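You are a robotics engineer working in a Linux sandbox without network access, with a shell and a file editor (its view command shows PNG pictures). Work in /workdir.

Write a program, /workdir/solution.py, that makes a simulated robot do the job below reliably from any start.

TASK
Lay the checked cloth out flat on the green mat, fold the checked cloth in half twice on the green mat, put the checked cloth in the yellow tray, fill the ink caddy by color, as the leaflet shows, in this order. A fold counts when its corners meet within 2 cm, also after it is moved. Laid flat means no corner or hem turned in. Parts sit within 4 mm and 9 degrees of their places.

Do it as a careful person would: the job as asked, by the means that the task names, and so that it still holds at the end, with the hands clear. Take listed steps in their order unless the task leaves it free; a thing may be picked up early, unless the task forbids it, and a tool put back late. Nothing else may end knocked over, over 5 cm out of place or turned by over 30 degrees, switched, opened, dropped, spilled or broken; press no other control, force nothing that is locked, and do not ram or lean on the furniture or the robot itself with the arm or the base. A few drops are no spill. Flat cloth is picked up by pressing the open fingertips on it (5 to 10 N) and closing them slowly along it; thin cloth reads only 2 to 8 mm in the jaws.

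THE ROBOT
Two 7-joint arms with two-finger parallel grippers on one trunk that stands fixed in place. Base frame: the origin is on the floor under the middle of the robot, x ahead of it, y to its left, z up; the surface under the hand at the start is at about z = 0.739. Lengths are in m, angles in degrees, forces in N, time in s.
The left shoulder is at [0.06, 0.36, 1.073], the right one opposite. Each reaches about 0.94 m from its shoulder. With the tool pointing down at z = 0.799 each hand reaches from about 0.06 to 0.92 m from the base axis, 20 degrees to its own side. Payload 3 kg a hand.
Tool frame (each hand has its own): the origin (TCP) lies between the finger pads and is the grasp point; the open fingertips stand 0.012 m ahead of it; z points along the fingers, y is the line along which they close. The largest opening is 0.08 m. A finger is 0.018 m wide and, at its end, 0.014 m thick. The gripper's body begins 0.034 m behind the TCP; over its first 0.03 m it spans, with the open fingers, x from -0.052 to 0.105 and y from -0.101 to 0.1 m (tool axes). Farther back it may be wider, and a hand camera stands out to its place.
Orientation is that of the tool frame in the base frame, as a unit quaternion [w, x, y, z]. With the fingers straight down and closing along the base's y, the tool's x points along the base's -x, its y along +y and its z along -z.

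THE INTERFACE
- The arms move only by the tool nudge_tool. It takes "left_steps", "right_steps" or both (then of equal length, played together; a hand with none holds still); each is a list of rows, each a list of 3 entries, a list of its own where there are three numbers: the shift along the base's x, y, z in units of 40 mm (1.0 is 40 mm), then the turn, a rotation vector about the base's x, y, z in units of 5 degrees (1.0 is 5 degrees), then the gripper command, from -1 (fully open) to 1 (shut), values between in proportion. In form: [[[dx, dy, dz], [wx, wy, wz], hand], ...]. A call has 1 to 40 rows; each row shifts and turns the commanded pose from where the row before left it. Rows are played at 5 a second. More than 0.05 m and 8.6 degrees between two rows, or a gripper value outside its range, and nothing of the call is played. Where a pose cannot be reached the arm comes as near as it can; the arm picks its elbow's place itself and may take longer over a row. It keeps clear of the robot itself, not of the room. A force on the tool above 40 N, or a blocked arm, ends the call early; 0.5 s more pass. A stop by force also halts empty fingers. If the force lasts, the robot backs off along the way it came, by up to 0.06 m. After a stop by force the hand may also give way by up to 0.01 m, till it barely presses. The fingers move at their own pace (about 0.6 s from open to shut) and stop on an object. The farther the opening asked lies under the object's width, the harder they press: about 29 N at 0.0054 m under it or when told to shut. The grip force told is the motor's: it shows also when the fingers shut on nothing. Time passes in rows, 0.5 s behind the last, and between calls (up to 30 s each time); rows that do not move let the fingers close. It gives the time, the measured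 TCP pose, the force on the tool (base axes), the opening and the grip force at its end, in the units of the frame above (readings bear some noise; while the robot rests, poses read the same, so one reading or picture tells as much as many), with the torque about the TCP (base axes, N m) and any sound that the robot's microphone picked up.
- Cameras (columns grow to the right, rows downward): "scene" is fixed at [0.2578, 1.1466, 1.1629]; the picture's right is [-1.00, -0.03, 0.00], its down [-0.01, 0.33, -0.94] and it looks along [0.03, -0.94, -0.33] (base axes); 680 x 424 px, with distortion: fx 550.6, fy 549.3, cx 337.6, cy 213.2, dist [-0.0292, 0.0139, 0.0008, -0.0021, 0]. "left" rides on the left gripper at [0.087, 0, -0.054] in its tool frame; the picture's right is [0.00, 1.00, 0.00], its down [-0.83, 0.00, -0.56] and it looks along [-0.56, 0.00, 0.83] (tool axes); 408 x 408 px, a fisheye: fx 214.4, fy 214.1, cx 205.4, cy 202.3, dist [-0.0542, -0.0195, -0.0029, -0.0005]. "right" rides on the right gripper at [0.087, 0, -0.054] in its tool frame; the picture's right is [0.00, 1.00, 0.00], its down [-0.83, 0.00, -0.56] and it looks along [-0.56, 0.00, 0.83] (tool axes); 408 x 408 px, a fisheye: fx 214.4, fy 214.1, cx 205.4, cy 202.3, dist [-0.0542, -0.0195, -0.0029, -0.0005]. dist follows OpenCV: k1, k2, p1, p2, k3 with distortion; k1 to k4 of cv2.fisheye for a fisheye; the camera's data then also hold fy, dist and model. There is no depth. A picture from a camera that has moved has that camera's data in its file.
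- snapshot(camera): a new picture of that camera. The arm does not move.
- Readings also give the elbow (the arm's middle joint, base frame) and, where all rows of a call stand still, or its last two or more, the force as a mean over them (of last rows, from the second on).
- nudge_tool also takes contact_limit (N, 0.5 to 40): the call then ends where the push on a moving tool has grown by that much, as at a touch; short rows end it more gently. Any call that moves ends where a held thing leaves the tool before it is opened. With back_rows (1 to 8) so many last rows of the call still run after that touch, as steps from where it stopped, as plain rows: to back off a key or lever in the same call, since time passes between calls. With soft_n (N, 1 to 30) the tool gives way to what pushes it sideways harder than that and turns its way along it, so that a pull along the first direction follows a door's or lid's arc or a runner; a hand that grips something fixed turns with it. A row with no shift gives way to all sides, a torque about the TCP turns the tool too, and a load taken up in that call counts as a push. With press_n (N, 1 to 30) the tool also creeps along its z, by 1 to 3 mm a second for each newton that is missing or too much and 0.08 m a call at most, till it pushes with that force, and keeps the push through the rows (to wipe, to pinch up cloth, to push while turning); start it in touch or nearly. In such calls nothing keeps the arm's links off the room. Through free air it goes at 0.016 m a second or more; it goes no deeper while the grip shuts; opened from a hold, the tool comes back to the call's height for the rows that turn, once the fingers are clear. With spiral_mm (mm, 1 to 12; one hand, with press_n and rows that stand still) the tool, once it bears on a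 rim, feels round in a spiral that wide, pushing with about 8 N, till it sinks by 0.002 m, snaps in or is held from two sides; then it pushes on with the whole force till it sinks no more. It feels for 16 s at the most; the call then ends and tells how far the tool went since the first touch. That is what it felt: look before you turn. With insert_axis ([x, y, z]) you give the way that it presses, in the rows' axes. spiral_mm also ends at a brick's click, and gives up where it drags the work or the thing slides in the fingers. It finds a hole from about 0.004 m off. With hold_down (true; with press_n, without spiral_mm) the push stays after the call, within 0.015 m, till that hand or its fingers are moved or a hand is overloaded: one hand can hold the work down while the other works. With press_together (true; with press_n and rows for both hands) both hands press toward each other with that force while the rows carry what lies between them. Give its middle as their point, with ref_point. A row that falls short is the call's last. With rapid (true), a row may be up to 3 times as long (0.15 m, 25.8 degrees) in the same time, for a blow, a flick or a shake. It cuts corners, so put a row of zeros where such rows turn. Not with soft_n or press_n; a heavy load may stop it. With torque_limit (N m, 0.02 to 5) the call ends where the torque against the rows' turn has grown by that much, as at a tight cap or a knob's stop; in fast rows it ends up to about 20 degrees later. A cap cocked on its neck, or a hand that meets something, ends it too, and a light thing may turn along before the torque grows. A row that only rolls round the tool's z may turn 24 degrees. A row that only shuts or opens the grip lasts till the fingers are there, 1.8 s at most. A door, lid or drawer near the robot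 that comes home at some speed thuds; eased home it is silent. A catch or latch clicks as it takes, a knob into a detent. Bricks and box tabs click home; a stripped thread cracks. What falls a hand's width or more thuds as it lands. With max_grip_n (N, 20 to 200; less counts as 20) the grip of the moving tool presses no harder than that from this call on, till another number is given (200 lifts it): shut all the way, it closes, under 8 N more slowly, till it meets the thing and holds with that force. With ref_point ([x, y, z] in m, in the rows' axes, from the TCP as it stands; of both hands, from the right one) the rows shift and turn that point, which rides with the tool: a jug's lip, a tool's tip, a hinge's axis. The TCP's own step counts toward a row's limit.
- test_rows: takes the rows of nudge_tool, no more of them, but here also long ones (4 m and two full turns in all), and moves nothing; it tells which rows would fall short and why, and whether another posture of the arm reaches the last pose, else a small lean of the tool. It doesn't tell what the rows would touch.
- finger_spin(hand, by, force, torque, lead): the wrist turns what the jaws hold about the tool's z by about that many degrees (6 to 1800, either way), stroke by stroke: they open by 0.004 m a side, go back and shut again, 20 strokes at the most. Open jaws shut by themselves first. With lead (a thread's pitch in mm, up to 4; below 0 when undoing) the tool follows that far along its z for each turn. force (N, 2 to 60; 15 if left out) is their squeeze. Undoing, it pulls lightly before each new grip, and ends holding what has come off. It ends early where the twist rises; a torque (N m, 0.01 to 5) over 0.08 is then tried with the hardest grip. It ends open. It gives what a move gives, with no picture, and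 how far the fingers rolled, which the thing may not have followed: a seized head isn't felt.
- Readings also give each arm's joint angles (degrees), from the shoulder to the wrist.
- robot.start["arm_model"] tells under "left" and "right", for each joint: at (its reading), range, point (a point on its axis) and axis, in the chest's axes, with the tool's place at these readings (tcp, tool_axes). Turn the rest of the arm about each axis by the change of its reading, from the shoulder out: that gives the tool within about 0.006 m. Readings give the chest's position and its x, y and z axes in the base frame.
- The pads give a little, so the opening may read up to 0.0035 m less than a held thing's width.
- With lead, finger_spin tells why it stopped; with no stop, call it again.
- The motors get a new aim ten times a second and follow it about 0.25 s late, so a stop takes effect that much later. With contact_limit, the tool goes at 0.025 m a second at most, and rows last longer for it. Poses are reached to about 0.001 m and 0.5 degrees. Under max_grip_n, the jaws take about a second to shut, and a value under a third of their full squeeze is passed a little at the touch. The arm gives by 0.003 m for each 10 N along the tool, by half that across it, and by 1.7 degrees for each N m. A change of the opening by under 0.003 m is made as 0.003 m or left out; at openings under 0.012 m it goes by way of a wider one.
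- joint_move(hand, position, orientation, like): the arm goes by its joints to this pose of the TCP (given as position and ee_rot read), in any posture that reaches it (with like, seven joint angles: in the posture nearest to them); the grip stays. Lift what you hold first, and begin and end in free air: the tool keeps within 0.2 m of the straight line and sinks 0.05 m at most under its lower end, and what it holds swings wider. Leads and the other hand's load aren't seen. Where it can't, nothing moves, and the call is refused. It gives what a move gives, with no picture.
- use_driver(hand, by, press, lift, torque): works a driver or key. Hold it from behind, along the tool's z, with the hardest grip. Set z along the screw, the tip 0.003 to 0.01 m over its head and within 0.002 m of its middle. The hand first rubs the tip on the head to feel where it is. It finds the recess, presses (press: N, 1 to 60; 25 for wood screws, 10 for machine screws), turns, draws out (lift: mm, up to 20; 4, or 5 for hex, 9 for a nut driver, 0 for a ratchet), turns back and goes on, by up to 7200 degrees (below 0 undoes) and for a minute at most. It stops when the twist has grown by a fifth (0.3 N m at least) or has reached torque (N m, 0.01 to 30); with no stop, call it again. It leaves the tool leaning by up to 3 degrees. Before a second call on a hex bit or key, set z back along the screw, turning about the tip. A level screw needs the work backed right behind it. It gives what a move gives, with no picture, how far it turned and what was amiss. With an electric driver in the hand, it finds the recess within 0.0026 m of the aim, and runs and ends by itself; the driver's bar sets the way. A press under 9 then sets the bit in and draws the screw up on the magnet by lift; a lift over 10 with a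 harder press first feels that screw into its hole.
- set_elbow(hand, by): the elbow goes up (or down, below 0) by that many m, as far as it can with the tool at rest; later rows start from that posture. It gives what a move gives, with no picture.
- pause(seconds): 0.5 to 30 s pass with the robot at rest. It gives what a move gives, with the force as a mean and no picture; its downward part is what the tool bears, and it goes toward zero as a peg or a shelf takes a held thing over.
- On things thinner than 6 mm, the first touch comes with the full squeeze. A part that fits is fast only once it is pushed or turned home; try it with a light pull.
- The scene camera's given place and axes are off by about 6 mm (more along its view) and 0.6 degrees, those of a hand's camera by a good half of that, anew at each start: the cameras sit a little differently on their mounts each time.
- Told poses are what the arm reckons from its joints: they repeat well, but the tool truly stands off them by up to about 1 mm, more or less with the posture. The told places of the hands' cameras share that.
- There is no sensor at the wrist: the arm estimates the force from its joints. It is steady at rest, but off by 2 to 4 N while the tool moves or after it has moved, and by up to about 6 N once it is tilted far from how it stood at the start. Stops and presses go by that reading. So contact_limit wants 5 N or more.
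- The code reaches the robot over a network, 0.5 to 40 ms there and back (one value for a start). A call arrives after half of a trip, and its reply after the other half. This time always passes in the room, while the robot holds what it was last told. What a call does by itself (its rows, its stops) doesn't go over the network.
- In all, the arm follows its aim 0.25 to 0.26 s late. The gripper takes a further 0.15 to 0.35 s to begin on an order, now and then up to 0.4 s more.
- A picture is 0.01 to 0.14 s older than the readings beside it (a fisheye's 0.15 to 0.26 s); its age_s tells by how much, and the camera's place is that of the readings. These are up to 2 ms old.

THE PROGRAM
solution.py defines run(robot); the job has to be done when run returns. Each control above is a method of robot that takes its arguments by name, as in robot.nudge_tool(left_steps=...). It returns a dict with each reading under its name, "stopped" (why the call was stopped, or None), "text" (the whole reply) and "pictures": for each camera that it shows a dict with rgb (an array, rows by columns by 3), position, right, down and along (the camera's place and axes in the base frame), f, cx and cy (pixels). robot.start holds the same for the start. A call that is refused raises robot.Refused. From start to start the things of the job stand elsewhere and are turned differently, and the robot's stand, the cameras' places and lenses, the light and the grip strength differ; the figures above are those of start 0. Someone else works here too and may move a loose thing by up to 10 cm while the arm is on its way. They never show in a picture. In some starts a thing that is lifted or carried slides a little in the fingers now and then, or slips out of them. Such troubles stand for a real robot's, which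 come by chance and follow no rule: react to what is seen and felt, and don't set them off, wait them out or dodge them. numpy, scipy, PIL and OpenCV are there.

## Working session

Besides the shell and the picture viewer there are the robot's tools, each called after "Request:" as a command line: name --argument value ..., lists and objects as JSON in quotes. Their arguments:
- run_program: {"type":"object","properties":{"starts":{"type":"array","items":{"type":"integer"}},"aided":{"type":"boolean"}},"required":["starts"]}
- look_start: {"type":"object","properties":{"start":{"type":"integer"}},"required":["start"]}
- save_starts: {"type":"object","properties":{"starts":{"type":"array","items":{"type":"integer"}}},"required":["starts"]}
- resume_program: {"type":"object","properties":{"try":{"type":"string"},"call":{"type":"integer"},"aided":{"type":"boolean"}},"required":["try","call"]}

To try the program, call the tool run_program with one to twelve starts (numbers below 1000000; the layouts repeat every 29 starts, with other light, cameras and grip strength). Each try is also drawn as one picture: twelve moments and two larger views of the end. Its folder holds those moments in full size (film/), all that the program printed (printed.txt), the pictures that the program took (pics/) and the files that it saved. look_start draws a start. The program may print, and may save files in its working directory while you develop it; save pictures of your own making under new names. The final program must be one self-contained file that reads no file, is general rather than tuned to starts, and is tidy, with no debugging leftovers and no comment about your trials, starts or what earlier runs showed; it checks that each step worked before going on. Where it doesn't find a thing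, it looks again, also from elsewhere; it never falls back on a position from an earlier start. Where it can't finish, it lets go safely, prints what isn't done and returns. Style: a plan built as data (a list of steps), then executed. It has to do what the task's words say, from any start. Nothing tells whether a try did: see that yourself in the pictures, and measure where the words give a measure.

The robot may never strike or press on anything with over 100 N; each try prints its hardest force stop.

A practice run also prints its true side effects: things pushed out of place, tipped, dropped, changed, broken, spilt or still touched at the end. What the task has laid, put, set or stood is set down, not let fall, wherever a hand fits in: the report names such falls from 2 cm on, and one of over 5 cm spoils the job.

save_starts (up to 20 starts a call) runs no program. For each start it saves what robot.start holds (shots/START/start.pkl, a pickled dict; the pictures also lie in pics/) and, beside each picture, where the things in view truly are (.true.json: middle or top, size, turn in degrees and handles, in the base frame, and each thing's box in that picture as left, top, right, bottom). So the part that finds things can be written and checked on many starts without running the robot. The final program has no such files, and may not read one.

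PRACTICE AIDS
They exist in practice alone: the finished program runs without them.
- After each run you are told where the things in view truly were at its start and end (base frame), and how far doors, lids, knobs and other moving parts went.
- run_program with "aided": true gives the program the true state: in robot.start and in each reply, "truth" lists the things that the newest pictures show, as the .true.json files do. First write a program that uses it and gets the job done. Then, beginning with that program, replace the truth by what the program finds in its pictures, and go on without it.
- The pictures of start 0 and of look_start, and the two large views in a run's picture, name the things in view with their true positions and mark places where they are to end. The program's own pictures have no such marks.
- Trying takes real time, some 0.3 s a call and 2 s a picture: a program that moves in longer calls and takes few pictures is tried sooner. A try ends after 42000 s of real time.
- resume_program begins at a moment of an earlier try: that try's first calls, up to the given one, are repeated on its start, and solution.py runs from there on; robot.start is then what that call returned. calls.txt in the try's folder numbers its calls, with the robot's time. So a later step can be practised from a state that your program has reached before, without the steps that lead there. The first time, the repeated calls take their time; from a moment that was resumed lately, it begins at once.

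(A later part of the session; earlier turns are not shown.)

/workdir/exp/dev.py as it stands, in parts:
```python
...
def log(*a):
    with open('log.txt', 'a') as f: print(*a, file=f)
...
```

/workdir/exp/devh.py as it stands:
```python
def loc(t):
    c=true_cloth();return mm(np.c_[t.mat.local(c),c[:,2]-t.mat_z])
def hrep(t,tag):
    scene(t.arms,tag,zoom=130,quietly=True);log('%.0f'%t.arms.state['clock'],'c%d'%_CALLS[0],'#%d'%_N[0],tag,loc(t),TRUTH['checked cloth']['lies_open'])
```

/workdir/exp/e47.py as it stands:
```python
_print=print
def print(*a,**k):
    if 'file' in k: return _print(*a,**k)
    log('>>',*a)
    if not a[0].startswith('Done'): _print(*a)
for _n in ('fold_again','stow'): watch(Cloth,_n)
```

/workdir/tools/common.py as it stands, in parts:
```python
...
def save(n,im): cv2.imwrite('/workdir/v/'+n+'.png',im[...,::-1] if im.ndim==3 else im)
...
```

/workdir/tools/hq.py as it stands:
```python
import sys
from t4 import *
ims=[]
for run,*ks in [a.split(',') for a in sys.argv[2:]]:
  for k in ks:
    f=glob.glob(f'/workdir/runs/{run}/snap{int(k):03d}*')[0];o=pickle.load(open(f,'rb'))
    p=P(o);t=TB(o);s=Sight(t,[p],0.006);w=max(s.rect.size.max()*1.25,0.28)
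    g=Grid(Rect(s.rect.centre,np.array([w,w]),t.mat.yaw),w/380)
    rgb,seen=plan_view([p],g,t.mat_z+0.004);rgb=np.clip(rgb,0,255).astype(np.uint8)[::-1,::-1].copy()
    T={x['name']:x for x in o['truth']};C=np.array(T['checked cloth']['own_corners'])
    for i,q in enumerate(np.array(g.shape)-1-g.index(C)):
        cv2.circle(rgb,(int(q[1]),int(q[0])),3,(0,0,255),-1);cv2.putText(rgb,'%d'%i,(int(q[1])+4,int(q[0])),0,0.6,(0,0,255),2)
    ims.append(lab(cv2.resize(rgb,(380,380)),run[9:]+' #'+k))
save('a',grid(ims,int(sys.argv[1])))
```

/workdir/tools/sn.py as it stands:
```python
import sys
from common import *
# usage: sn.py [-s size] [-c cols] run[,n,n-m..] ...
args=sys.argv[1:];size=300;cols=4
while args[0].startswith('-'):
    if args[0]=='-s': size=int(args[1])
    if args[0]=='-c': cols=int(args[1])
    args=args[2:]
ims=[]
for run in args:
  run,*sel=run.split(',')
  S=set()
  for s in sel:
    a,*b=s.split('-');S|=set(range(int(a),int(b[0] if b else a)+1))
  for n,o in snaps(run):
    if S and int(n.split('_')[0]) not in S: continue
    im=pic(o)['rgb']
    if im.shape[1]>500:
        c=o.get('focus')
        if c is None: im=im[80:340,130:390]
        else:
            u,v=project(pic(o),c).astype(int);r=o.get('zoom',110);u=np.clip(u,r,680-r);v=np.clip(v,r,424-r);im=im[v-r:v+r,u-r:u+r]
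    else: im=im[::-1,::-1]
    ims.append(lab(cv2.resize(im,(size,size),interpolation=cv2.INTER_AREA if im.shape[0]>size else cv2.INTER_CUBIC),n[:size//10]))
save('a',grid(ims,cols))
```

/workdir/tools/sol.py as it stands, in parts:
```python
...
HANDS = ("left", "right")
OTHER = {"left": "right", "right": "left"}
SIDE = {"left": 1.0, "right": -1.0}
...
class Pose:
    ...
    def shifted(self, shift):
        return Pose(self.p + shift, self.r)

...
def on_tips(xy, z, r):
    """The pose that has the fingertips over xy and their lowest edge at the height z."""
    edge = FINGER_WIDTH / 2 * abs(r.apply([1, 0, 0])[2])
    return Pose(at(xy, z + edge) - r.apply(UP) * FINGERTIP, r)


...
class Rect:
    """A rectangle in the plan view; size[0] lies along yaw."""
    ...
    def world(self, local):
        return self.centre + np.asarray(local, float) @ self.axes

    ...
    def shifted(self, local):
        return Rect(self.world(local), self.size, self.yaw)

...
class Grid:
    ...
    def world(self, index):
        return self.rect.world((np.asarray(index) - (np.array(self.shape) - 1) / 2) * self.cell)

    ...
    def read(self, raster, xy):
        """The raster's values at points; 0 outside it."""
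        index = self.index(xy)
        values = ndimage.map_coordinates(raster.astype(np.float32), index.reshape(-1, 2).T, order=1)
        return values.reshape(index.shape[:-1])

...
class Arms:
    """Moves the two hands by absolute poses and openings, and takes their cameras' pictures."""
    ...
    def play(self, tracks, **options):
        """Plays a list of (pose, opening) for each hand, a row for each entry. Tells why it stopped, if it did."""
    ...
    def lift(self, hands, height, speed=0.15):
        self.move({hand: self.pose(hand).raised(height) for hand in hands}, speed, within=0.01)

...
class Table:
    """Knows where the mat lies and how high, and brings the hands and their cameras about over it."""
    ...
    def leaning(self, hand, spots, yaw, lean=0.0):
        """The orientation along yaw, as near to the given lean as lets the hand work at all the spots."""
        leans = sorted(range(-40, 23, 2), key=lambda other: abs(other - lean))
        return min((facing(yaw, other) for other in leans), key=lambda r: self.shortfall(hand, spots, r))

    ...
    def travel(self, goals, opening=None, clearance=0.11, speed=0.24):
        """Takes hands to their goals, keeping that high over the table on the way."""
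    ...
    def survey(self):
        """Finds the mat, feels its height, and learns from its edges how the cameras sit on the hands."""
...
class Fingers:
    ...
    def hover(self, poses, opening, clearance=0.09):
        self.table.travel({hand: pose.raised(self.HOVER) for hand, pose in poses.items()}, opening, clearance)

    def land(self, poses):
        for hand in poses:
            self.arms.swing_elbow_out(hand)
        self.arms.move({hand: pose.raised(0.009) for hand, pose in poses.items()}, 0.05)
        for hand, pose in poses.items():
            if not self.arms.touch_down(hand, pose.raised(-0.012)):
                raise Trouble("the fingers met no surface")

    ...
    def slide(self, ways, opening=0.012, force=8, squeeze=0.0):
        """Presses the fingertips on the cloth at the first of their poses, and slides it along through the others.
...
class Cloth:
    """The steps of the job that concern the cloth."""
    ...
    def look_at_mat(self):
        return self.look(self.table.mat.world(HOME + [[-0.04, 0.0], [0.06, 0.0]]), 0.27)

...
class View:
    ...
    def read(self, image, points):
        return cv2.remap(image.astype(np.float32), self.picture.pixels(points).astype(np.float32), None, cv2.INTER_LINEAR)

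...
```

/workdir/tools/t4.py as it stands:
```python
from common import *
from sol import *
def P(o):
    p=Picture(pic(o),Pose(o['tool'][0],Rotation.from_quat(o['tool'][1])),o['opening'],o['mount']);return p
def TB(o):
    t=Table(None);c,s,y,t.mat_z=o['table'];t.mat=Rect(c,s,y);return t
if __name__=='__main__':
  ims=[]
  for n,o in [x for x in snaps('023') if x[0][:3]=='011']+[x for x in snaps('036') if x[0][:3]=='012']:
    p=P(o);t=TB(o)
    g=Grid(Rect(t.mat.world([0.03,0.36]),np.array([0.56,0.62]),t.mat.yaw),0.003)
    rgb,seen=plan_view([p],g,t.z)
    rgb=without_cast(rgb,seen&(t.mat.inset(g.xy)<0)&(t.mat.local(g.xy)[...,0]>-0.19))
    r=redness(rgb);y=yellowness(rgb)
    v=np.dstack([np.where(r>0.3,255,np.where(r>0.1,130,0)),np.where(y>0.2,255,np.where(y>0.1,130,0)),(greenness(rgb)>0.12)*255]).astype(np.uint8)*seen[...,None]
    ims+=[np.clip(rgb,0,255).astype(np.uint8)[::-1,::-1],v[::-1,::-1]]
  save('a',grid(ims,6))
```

View /workdir/v/a.png

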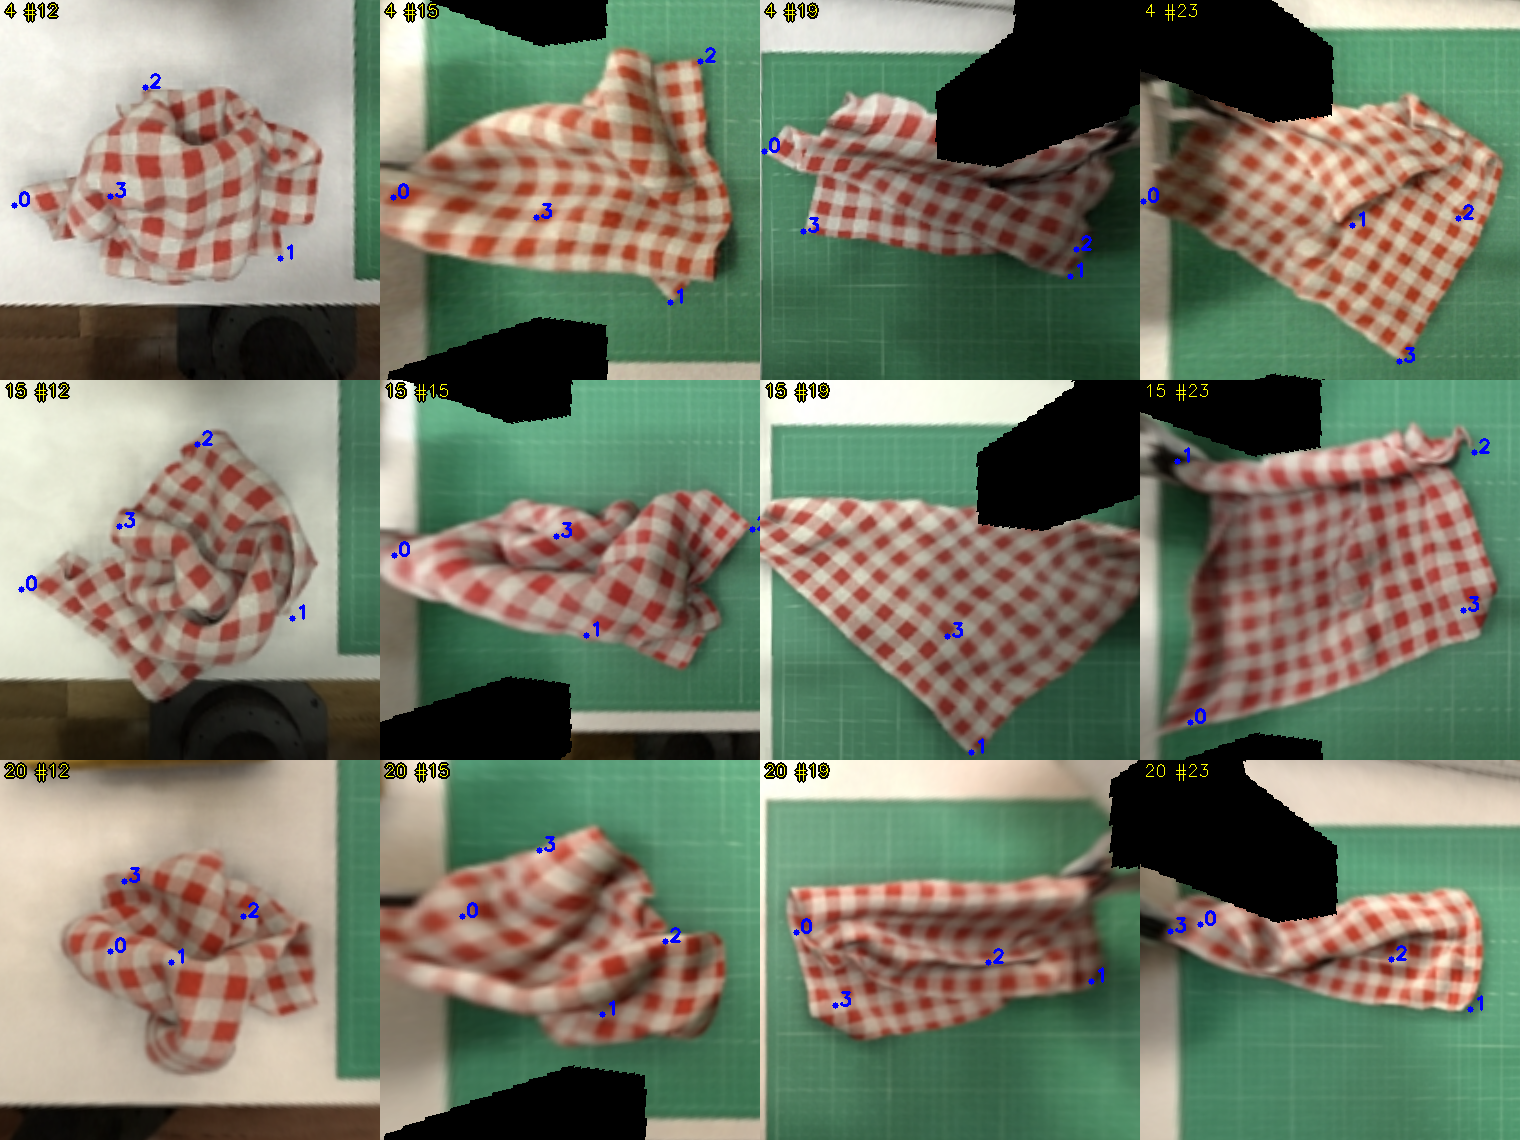

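```bash
cd /workdir && ls -tr exp/*.py | tail -42 | tr '\n' ' '; echo; grep -l -i "comb" exp/*.py; for f in $(ls -tr exp/e*.py | tail -26); do echo "$f: $(grep -o 'def [a-z_0-9]*' $f | cut -c5- | tr '\n' ' ')"; done; cat tools/build.sh
```

```text
exp/e41.py exp/e23.py exp/e42.py exp/e43.py exp/e44.py exp/e45.py exp/e46.py exp/e48.py exp/e49.py exp/devh.py exp/e50.py exp/e51.py exp/e47.py exp/e53.py exp/e54.py exp/e55.py exp/e56.py exp/devs.py exp/e57.py exp/e58.py exp/e59.py exp/e60.py exp/e70.py exp/dev.py exp/e72.py exp/e73.py exp/p.py exp/devp.py exp/e74.py exp/e75.py exp/devc.py exp/e76.py exp/e77.py exp/e78.py exp/e79.py exp/e80.py exp/e81.py exp/e61.py exp/e52.py exp/e71.py exp/e82.py exp/e83.py 
exp/e51.py: run 
exp/e47.py: print 
exp/e53.py: run 
exp/e54.py: make_plan 
exp/e55.py: cz fold_again run 
exp/e56.py: shape stretch run 
exp/e57.py: run 
exp/e58.py: push run 
exp/e59.py: push run 
exp/e60.py: run 
exp/e70.py: rib is_clear run 
exp/e72.py: make_plan 
exp/e73.py: _cr fake make_plan act print _nt2 
exp/e74.py: run pose rp 
exp/e75.py: run 
exp/e76.py: run 
exp/e77.py: _dr 
exp/e78.py: stepped run 
exp/e79.py: gaps begin run 
exp/e80.py: gaps _f 
exp/e81.py: run 
exp/e61.py: make_plan 
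exp/e52.py: make_plan 
exp/e71.py: _l _s 
exp/e82.py: shirt run rep pull 
exp/e83.py: make_plan _p execute once print 
#!/bin/bash
# build.sh [extra files appended]
cd /workdir; cat src/*.py "$@" > solution.py; cat src/*.py > tools/sol.py
if [ $# -gt 0 ]; then echo 'run = quiet(run)' >> solution.py; fi
python3 -m py_compile solution.py
```

```bash
cd /workdir && sed -n 1,173p src/10_geometry.py | grep -E "^def |^class |    def |\"\"\"" | head -90; cat exp/e82.py | head -60
```

```text
def unit(v):
def heading(angle):
def angle_of(v):
def wrap(angle, period=360.0):
def at(xy, z):
    """Points of the plan view, lifted to the height z."""
def turn(axis, angle):
def facing(yaw, lean=0.0):
    """Fingers down with the camera behind them, seen along yaw; lean swings the fingertips ahead."""
class Pose:
    def shifted(self, shift):
    def raised(self, height):
    def turned(self, swing, pivot):
    def towards(self, other, share):
    def gap(self, other):
        """Distance and angle to another pose."""
    def yaw(self):
    def tip(self):
    def body(self):
        """The corners of a box round the gripper's body and camera."""
def on_tips(xy, z, r):
    """The pose that has the fingertips over xy and their lowest edge at the height z."""
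class Rect:
    """A rectangle in the plan view; size[0] lies along yaw."""
    def axes(self):
    def world(self, local):
    def local(self, xy):
    def shifted(self, local):
    def corners(self):
    def inset(self, xy):
        """How far points lie inside the rectangle; below 0 for those outside."""
    def seen_along(self, yaw):
        """The same rectangle, described by the side that runs most nearly along yaw."""
    def around(points):
    def along(outline):
        """The rectangle whose sides follow an outline best."""
        def varied(v):
class Grid:
    """A raster over a rectangle of the plan view."""
    def __init__(self, rect, cell):
    def world(self, index):
    def index(self, xy):
    def read(self, raster, xy):
        """The raster's values at points; 0 outside it."""
    def disc(self, radius):
    def grown(self, mask, radius):
        """The mask widened by radius, or narrowed where that is below 0."""
    def closed(self, mask, radius):
    def opened(self, mask, radius):
    def area(self, mask):
    def patches(self, mask, least_area):
        """The connected parts of a mask, the largest first."""
    def outline(self, mask):
def shirt(a):
    o=a.robot.snapshot(camera='left');C=np.array([x for x in o['truth'] if 'checked' in x['name']][0]['own_corners'])
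    S=max([x for x in o['truth'] if 'shirt' in x['name']],key=lambda x:x['centre'][2]);return C,S
def run(robot):
    a=Arms(robot);t=Table(a);t.survey();c=Cloth(t);m=t.mat;f=c.fingers
    F=lambda h:np.round(a.state[h+'_contact_force']).astype(int).tolist()
    CC,S=shirt(a);C=CC[3]
    p=on_tips(C[:2]+[0,0.002],t.z+0.04,facing(-90,10))
    t.travel({'left':p.raised(0.015)},0.016,clearance=0.06)
    spot=CC[2][:2]+[-0.06,0.03];g={'right':on_tips(spot,t.z,t.leaning('right',[spot],90,25))}
    f.hover(g,0.05);f.pinch(g,0.05);a.glide({'right':a.pose('right').shifted([0.0,0,0.03])},0.05)
    a.touch_down('left',p.raised(-0.04));a.play({'left':[(a.pose('left'),0.016)]*12},press_n=24)
    def rep(tag):
        CC,S=shirt(a);log(tag,F('right'),F('left'),mm(CC[3]),mm(sorted(np.linalg.norm(S['corners']-CC[3],axis=1))),mm([a.opening(h) for h in HANDS]))
    def pull(N):
        for k in range(14):
            if F('right')[1]>=N or a.glide({'right':a.pose('right').shifted([0,-0.008,0])},0.03): break
    pull(12);rep('pull')
    for o in (0.0,0.008,0.0,0.012,0.0):
        a.play({'left':[(a.pose('left'),o)]*6});rep('grip')
    a.glide({'left':a.pose('left').raised(0.012)},0.02)
    pull(33);rep('pull');a.picture('left')
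    L=a.pose('left')
    for ax,amp in ((UP,35),([1,0,0],25),([0,1,0],15)):
        a.play({'left':[(L.turned(turn(ax,amp*np.sin(v)),L.tip),0.0) for v in np.linspace(0,2*np.pi,40)]});rep('tw')
    a.state=robot.pause(seconds=20);rep('wait');a.picture('left')
```

```bash
cd /workdir/tools && for r in 78 4 73 102 44; do echo $r $(ls ../runs/159_start$r | grep -E "look_at_mat" | cut -c5-7 | tr '\n' ' '); done
```

```text
78 029 030 033 034 037 038 041 042 045 046 049 050 082 083 118 119
4 036 037 057 058 061 062 065 066 069 070 073 074 077 078 096 097
73 025 026 029 030 033 034 037 038 041 042 045 046 054 055 058 059 062 063 066 067 070 071 074 075 076 077
102 025 026 029 030 033 034 037 038 040 041 073 074 086 087 090 091 094 095 098 099 102 103 106 107 108 109 117 118
44 020 021 054 055 069 070 073 074 077 078 081 082 085 086 089 090 091 092 100 101
```

```bash
cd /workdir/tools && python3 hq.py 5 159_start78,29,49 159_start4,57,77 159_start102,25 159_start73,25,45,54,74 159_start102,37,86,106 159_start44,69,89 && python3 -c "
from PIL import Image
i=Image.open('/workdir/v/a.png');i.resize((1500,900),Image.LANCZOS).save('/workdir/v/a.png')"
```

```text
(no output)
```

View /workdir/v/a.png

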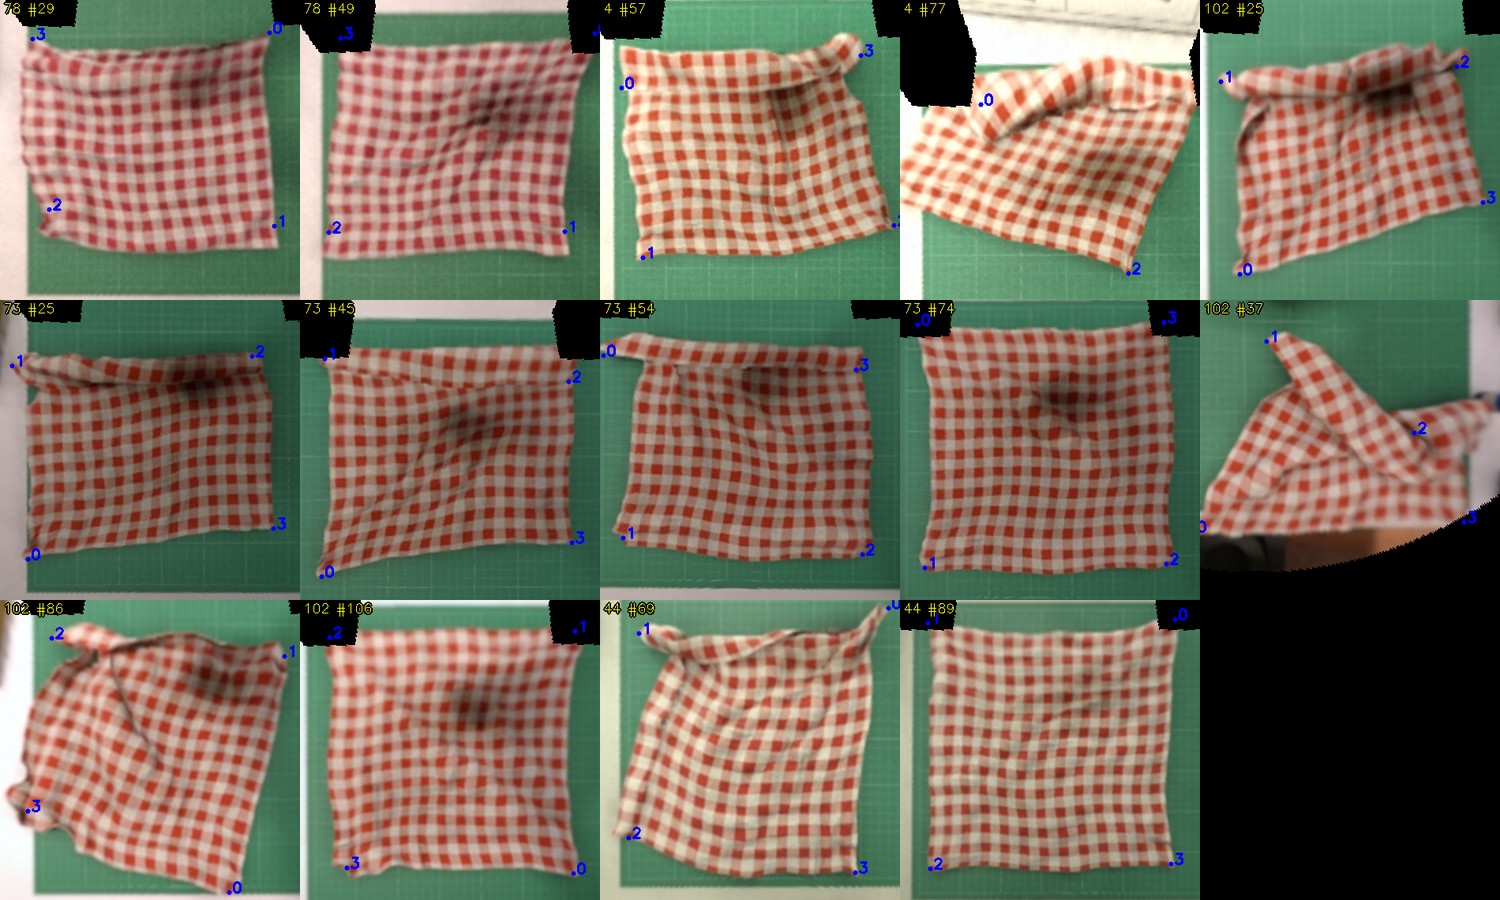

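```bash
cd /workdir && cat exp/e81.py; grep -n "unpleat" runs/159_start102/log.txt | head -4;  grep -n "unpleat" runs/159_start73/log.txt | head -4; grep -n "unpleat" runs/159_start15/log.txt | head -3; grep -n "unpleat" runs/159_start4/log.txt | head -3; sed -n '/^def facing/,/^@dataclass/p;/^def on_tips/,/^@dataclass/p' src/10_geometry.py
```

```text
def run(robot):
    a=Arms(robot);t=Table(a);t.survey();c=Cloth(t)
    c.lay_flat();log('   GAPS flat',c.is_flat(),_N[0])
9:162 c68 #18 unpleat 2.9 sides [218, 289, 284, 224] top 43 0.5
13:221 c91 #22 unpleat 2.5 sides [288, 231, 269, 157] top 37 0.59
15:240 c99 #24 unpleat sides [289, 220, 270, 157] top 37 0.6
36:452 c205 #47 unpleat 2.9 sides [277, 214, 216, 129] top 41 0.6
9:154 c66 #18 unpleat 4.6 sides [203, 282, 258, 193] top 38 0.45
13:216 c89 #22 unpleat 2.3 sides [287, 246, 257, 201] top 33 0.68
15:227 c97 #24 unpleat sides [289, 226, 279, 201] top 34 0.7
38:437 c217 #51 unpleat 11.0 sides [287, 220, 282, 236] top 38 0.77
9:155 c67 #18 unpleat 3.1 sides [213, 289, 258, 208] top 37 0.51
13:214 c90 #22 unpleat 2.4 sides [255, 226, 257, 137] top 36 0.56
17:276 c113 #26 unpleat 2.2 sides [143, 288, 188, 94] top 38 0.43
9:151 c65 #18 unpleat 2.9 HALF [[71,35,1],[-23,6,1]] top 49 0.33
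13:213 c88 #22 unpleat 1.9 sides [280, 196, 98, 143] top 36 0.56
17:273 c111 #26 unpleat 2.4 sides [251, 113, 187, 242] top 45 0.34
def facing(yaw, lean=0.0):
    """Fingers down with the camera behind them, seen along yaw; lean swings the fingertips ahead."""
    return turn(UP, yaw) * turn([0, 1, 0], 180.0 - lean)


@dataclass
def on_tips(xy, z, r):
    """The pose that has the fingertips over xy and their lowest edge at the height z."""
    edge = FINGER_WIDTH / 2 * abs(r.apply([1, 0, 0])[2])
    return Pose(at(xy, z + edge) - r.apply(UP) * FINGERTIP, r)


@dataclass
```

```bash
cd /workdir && cat > exp/e84.py <<'E'
def sweep(c,hand,force=3):
    t,f,a=c.table,c.fingers,c.arms;other=OTHER[hand];s=SIDE[hand]
    sight=c.look_at_mat();fr=Rect(sight.middle,sight.rect.size,t.mat.yaw)
    def pose(h,xy,spots): return on_tips(xy,t.mat_z,t.leaning(h,spots,t.mat.yaw-90*SIDE[h],16))
    for px,ways in ((-0.05,(((0.0,0.03),(0.21,0.06)),((0.0,0.06),(0.2,0.16)),((-0.02,0.05),(0.05,0.2)))),(0.02,(((-0.01,0.04),(-0.17,0.17)),))):
        pin=fr.world([px,-0.06*s]);P=pose(other,pin,[pin])
        ways=[fr.world(np.array(w)*[1,s]) for w in ways]
        t.travel({other:P.shifted([0,-0.02*s,0.1]),hand:pose(hand,ways[0][0],ways[0]).shifted([0,0.02*s,0.1])},0.02)
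        f.hover({other:P},0.02);f.land({other:P});a.play({other:[(a.pose(other),0.02)]*6},press_n=16)
        for w in ways:
            f.slide({hand:[pose(hand,xy,w) for xy in w]},0.02,force)
            hrep(t,'stroke');log('     ',a.state[other+'_contact_force'])
        a.lift([other],0.05)
def run(robot):
    a=Arms(robot);t=Table(a);t.survey();c=Cloth(t);c.creased=True
    for h in HANDS: sweep(c,h)
    c.look_at_mat()
E
tools/build.sh exp/dev.py exp/devh.py exp/devc.py exp/e47.py exp/e84.py
```

```text
(no output)
```

Request:
resume_program --try "159_start102" --call 99 --aided true

```text
start 102: the program ran to its end; ended at 346 s after 74 calls; force stops 0; side effects: ink cloth is still touched; picture: runs/160_start102/film.png
truly, at the start (base frame, m): checked cloth middle [0.547, 0.201, 0.765], its own corners [[0.527, 0.331, 0.75], [0.519, 0.13, 0.749], [0.642, 0.208, 0.747], [0.578, 0.262, 0.747]], 26% lying open; green mat top [0.688, -0.1, 0.749], turned -86.0 degrees; yellow tray top [0.824, 0.239, 0.751], turned -95.0 degrees; pink ink cube middle [0.557, -0.442, 0.757], turned 174.0 degrees; pink dauber middle [0.677, -0.5, 0.773], turned -111.0 degrees; pink ink refill middle [0.663, -0.362, 0.777], turned -86.0 degrees; yellow ink cube middle [0.575, -0.513, 0.757], turned -66.0 degrees; yellow dauber middle [0.609, -0.378, 0.773], turned -64.0 degrees; yellow ink refill middle [0.675, -0.407, 0.777], turned -60.0 degrees; blue ink cube middle [0.546, -0.364, 0.757], turned -92.0 degrees; blue dauber middle [0.627, -0.434, 0.773], turned -62.0 degrees; blue ink refill middle [0.638, -0.322, 0.777], turned -125.0 degrees; yellow tray middle [0.824, 0.239, 0.761], turned -95.0 degrees; folded blue baby t-shirt middle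 [0.645, 0.493, 0.775]; folded blue baby t-shirt middle [0.64, 0.486, 0.756]
truly, at the end (base frame, m): checked cloth middle [0.835, 0.036, 0.757], its own corners [[0.829, 0.146, 0.751], [0.965, 0.042, 0.762], [0.723, -0.024, 0.771], [0.708, 0.149, 0.747]], 55% lying open; green mat top [0.688, -0.1, 0.749], turned -86.0 degrees; yellow tray top [0.831, 0.25, 0.751], turned -95.0 degrees; pink ink cube middle [0.557, -0.442, 0.757], turned 174.0 degrees; pink dauber middle [0.677, -0.5, 0.773], turned -111.0 degrees; pink ink refill middle [0.663, -0.362, 0.777], turned -86.0 degrees; yellow ink cube middle [0.575, -0.513, 0.757], turned -66.0 degrees; yellow dauber middle [0.609, -0.378, 0.773], turned -64.0 degrees; yellow ink refill middle [0.675, -0.407, 0.777], turned -60.0 degrees; blue ink cube middle [0.546, -0.364, 0.757], turned -92.0 degrees; blue dauber middle [0.627, -0.434, 0.773], turned -62.0 degrees; blue ink refill middle [0.638, -0.322, 0.777], turned -125.0 degrees; yellow tray middle [0.831, 0.25, 0.761], turned -95.0 degrees; ink caddy leaflet middle [1.036, -0.1, 0.879], turned -99.0 degrees; folded blue baby t-shirt middle [0.64, 0.486, 0.756]; folded blue baby t-shirt middle [0.645, 0.493, 0.775]
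CRASH Trouble('a hand cannot reach its goal') [('slide', 912), ('hover', 839), ('travel', 569), ('move', 392)]
```

```bash
cd /workdir && cat runs/160_start102/log.txt | cut -c1-200; grep "press_n" runs/160_start102/moves.txt | cut -c1-330 | head -8; cd tools; python3 sn.py -s 300 -c 5 160_start102
```

```text
   sight [1, 2] at [3,41] size [204,275] yaw 13.8 area 0.61 gaps [16,7,8,15]
   !! 269.0 sweep._w.slide left hand out of reach, approached as far as the arm can: row 13 (row 13: the arm is stretched; short by 0.011
270 c19 #3 slide sides [276, 248, 282, 163] top 34 0.7
270 c20 #4 stroke [[-3,199,3],[244,169,13],[109,-79,16],[-54,-72,2]] 0.7
      [-0.7, 0.2, 0.7]
   !! 280.1 sweep._w.slide left hand out of reach, approached as far as the arm can: row 17 (row 17: the arm is stretched; short by 0.006
281 c28 #5 slide sides [199, 157, 253, 177] top 35 0.57
281 c29 #6 stroke [[151,238,6],[279,147,9],[105,-37,24],[1,106,2]] 0.57
      [0.1, -0.8, -1.1]
292 c37 #7 slide sides [124, 171, 251, 177] top 35 0.55
292 c38 #8 stroke [[156,238,4],[285,125,15],[39,74,24],[32,250,0]] 0.55
      [-0.7, 0.1, -0.4]
315 c53 #9 slide sides [124, 171, 251, 177] top 35 0.55
315 c54 #10 stroke [[156,238,4],[285,125,15],[39,74,24],[32,250,0]] 0.55
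      [0.7, -0.2, 0.6]
   sight [11, 12] at [144,131] size [227,194] yaw 9.9 area 0.48 gaps [23,17,19,19]
   !! 332.5 travel.move.glide right hand out of reach, approached as far as the arm can: row 14 (row 14: the arm is stretched; short by 0.00
   !! 344.7 travel.move.glide right hand out of reach, approached as far as the arm can: row 8 (row 8: the arm is stretched; short by 0.009 
   !! 345.4 travel.move.glide right hand out of reach, approached as far as the arm can: row 1 (row 1: the arm is stretched; short by 0.015 
   !! 346.2 travel.move.glide right hand out of reach, approached as far as the arm can: row 1 (row 1: the arm is stretched; short by 0.015 
346 c74 #13 slide sides [121, 171, 251, 175] top 35 0.55
>> CRASH Trouble('a hand cannot reach its goal') [('slide', 912), ('hover', 839), ('travel', 569), ('move', 392)]
261.3 759 <module>._w.run.sweep {'press_n': 16} ('right', 6, array([ 0.6411, -0.1245,  0.7642]), array([ 0.6427, -0.123 ,  0.7638]), '0.4', 0.0199, 0.6, [-3.0, -1.6, 16.7], [6.5, 42.0, 14.2, 110.0, 14.5, 25.8, -89.5]) []
269.0 777 run.sweep._w.slide {'press_n': 3} ('left', 19, array([0.8924, 0.0191, 0.7638]), array([0.8081, 0.0018, 0.7636]), '0.4', 0.0199, 0.0, [-3.6, 0.4, 5.1], [14.6, 85.0, 23.6, 30.7, -3.2, 57.1, -69.4]) ['left hand out of reach, approached as far as the arm can: row 13 (row 13: the arm is stretched; short by 0.011 m and 0.0 d
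280.1 804 run.sweep._w.slide {'press_n': 3} ('left', 20, array([0.8763, 0.1183, 0.7642]), array([0.8387, 0.0949, 0.7637]), '0.4', 0.0197, 0.0, [-3.0, -1.8, 6.6], [7.8, 85.8, 24.2, 28.6, -2.9, 60.8, -76.8]) ['left hand out of reach, approached as far as the arm can: row 17 (row 17: the arm is stretched; short by 0.006 m and 0.0 d
291.8 822 run.sweep._w.slide {'press_n': 3} ('left', 15, array([0.7242, 0.1477, 0.7637]), array([0.7248, 0.143 , 0.7609]), '0.8', 0.0197, 0.1, [-4.3, -5.9, 9.8], [-4.9, 53.4, 23.5, 93.2, -6.0, 31.6, -72.7]) []
303.6 834 <module>._w.run.sweep {'press_n': 16} ('right', 6, array([ 0.7102, -0.1204,  0.7625]), array([ 0.7108, -0.1205,  0.7623]), '0.3', 0.0208, 3.5, [-7.1, -6.6, 15.2], [6.7, 50.5, 13.0, 93.0, 9.3, 34.4, -86.3]) []
314.2 843 run.sweep._w.slide {'press_n': 3} ('left', 19, array([0.5064, 0.1044, 0.7621]), array([0.5084, 0.1005, 0.7605]), '0.8', 0.0193, 0.1, [5.0, -8.2, 8.3], [-5.6, 35.2, 29.0, 136.1, -8.3, 5.7, -60.0]) []
339.1 868 <module>._w.run.sweep {'press_n': 16} ('left', 6, array([0.7676, 0.1002, 0.7636]), array([0.7691, 0.0977, 0.7633]), '0.1', 0.0199, 0.2, [-1.7, 1.7, 14.9], [-11.0, 69.7, 41.4, 73.2, -32.8, 45.1, -57.7]) []
```

View /workdir/v/a.png

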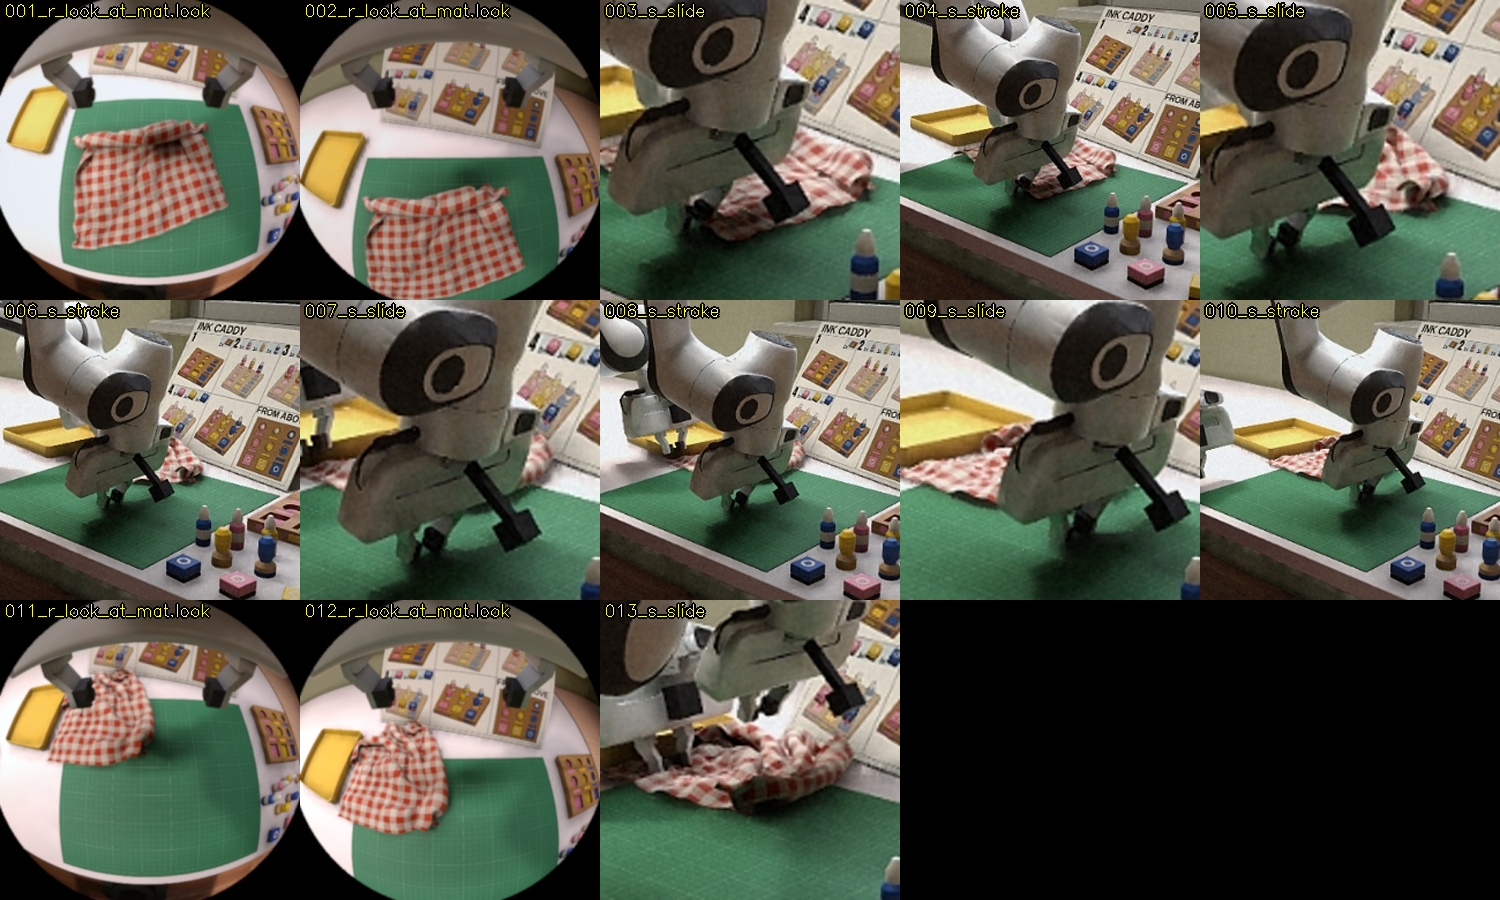

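```bash
cd /workdir && grep -l hold_down exp/*.py src_*/*.py runs/158*/*.py 2>/dev/null | head; python3 - <<'E'
s=open('exp/e84.py').read()
s=s.replace("press_n=16)","press_n=20,hold_down=True)")
s=s.replace("((0.0,0.03),(0.21,0.06)),((0.0,0.06),(0.2,0.16)),((-0.02,0.05),(0.05,0.2))","((0.0,0.04),(0.16,0.07)),((0.0,0.06),(0.16,0.15)),((-0.02,0.05),(0.03,0.17))").replace("(-0.17,0.17)","(-0.14,0.15)")
s=s.replace("t.mat.yaw-90*SIDE[h],16)","t.mat.yaw-(90 if h==other else 80)*SIDE[h],20 if h==other else 4)")
open('exp/e84.py','w').write(s)
E
tools/build.sh exp/dev.py exp/devh.py exp/devc.py exp/e47.py exp/e84.py
```

```text
exp/e51.py
exp/e78.py
```

Request:
resume_program --try "159_start102" --call 99 --aided true

```text
start 102: the program ran to its end; ended at 402 s after 120 calls; force stops 2, the hardest at 52 N; side effects: none; picture: runs/161_start102/film.png
truly, at the start (base frame, m): checked cloth middle [0.547, 0.201, 0.765], its own corners [[0.527, 0.331, 0.75], [0.519, 0.13, 0.749], [0.642, 0.208, 0.747], [0.578, 0.262, 0.747]], 26% lying open; green mat top [0.688, -0.1, 0.749], turned -86.0 degrees; yellow tray top [0.824, 0.239, 0.751], turned -95.0 degrees; pink ink cube middle [0.557, -0.442, 0.757], turned 174.0 degrees; pink dauber middle [0.677, -0.5, 0.773], turned -111.0 degrees; pink ink refill middle [0.663, -0.362, 0.777], turned -86.0 degrees; yellow ink cube middle [0.575, -0.513, 0.757], turned -66.0 degrees; yellow dauber middle [0.609, -0.378, 0.773], turned -64.0 degrees; yellow ink refill middle [0.675, -0.407, 0.777], turned -60.0 degrees; blue ink cube middle [0.546, -0.364, 0.757], turned -92.0 degrees; blue dauber middle [0.627, -0.434, 0.773], turned -62.0 degrees; blue ink refill middle [0.638, -0.322, 0.777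], turned -125.0 degrees; yellow tray middle [0.824, 0.239, 0.761], turned -95.0 degrees; folded blue baby t-shirt middle [0.645, 0.493, 0.775]; folded blue baby t-shirt middle [0.64, 0.486, 0.756]
truly, at the end (base frame, m): checked cloth middle [0.744, -0.008, 0.754], its own corners [[0.605, 0.113, 0.748], [0.88, 0.134, 0.763], [0.775, -0.125, 0.764], [0.609, -0.157, 0.749]], 73% lying open; green mat top [0.688, -0.1, 0.749], turned -86.0 degrees; yellow tray top [0.825, 0.241, 0.751], turned -95.0 degrees; pink ink cube middle [0.557, -0.442, 0.757], turned 174.0 degrees; pink dauber middle [0.677, -0.5, 0.773], turned -111.0 degrees; pink ink refill middle [0.663, -0.362, 0.777], turned -86.0 degrees; yellow ink cube middle [0.575, -0.513, 0.757], turned -66.0 degrees; yellow dauber middle [0.609, -0.378, 0.773], turned -64.0 degrees; yellow ink refill middle [0.675, -0.407, 0.777], turned -60.0 degrees; blue ink cube middle [0.546, -0.364, 0.757], turned -92.0 degrees; blue dauber middle [0.627, -0.434, 0.773], turned -62.0 degrees; blue ink refill middle [0.638, -0.322, 0.777], turned -125.0 degrees; ink caddy leaflet middle [1.036, -0.1, 0.879], turned -99.0 degrees; yellow tray middle [0.825, 0.241, 0.761], turned -95.0 degrees; folded blue baby t-shirt middle [0.645, 0.493, 0.775]; folded blue baby t-shirt middle [0.64, 0.486, 0.756]
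```

```bash
cd /workdir && cat runs/161_start102/log.txt | grep -v " slide " | cut -c1-150; cd tools; python3 sn.py -s 300 -c 5 161_start102,1,4,6,8,10,11,14,16,18,21
```

```text
   sight [1, 2] at [3,42] size [202,275] yaw 14.6 area 0.61 gaps [21,5,6,15]
   !! 269.5 sweep._w.slide left hand out of reach, approached as far as the arm can: row 14 (row 14: the arm is stretched; short by 0.001
270 c20 #4 stroke [[-65,168,3],[202,173,11],[79,-80,10],[-59,-100,2]] 0.68
      [-1.9, -2.8, 20.9]
   !! 281.6 sweep._w.slide stopped in row 14 (left hand): the force on the tool passed its limit at 52 N (the readings are from after the
282 c29 #6 stroke [[-67,145,2],[195,160,13],[73,-94,10],[-72,-96,2]] 0.65
      [0.0, 0.0, 3.3]
292 c38 #8 stroke [[-9,265,0],[254,196,15],[85,-30,10],[-65,-29,2]] 0.73
      [-0.6, 0.1, 0.4]
314 c54 #10 stroke [[-66,251,0],[209,225,20],[93,-23,12],[-68,-18,2]] 0.72
      [-3.4, -1.4, 22.2]
   sight [11, 12] at [51,97] size [242,269] yaw -5.1 area 0.70 gaps [1,1,10,32]
   !! 345.4 sweep._w.slide right hand out of reach, approached as far as the arm can: row 10 (row 10: the arm is stretched; short by 0.00
347 c77 #14 stroke [[-68,241,0],[209,225,17],[195,-17,25],[-14,-32,2]] 0.72
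      [-4.0, 0.9, 21.9]
   !! 356.7 sweep._w.slide right hand out of reach, approached as far as the arm can: row 13 (row 13: the arm is stretched; short by 0.01
358 c86 #16 stroke [[-71,234,0],[210,225,15],[224,4,16],[10,-34,2]] 0.7
      [-2.3, -0.4, 21.9]
   !! 367.2 sweep._w.slide stopped in row 12 (right hand): the force on the tool passed its limit at 40 N (the readings are from after th
368 c95 #18 stroke [[-74,232,0],[209,225,17],[215,-6,17],[4,-44,2]] 0.71
      [-2.0, -1.6, 1.9]
389 c111 #20 stroke [[-69,217,1],[207,222,15],[85,-31,17],[-83,-51,2]] 0.73
      [-1.6, -1.7, 18.8]
   sight [21, 22] at [53,85] size [230,284] yaw -3.7 area 0.70 gaps [5,14,6,38]
```

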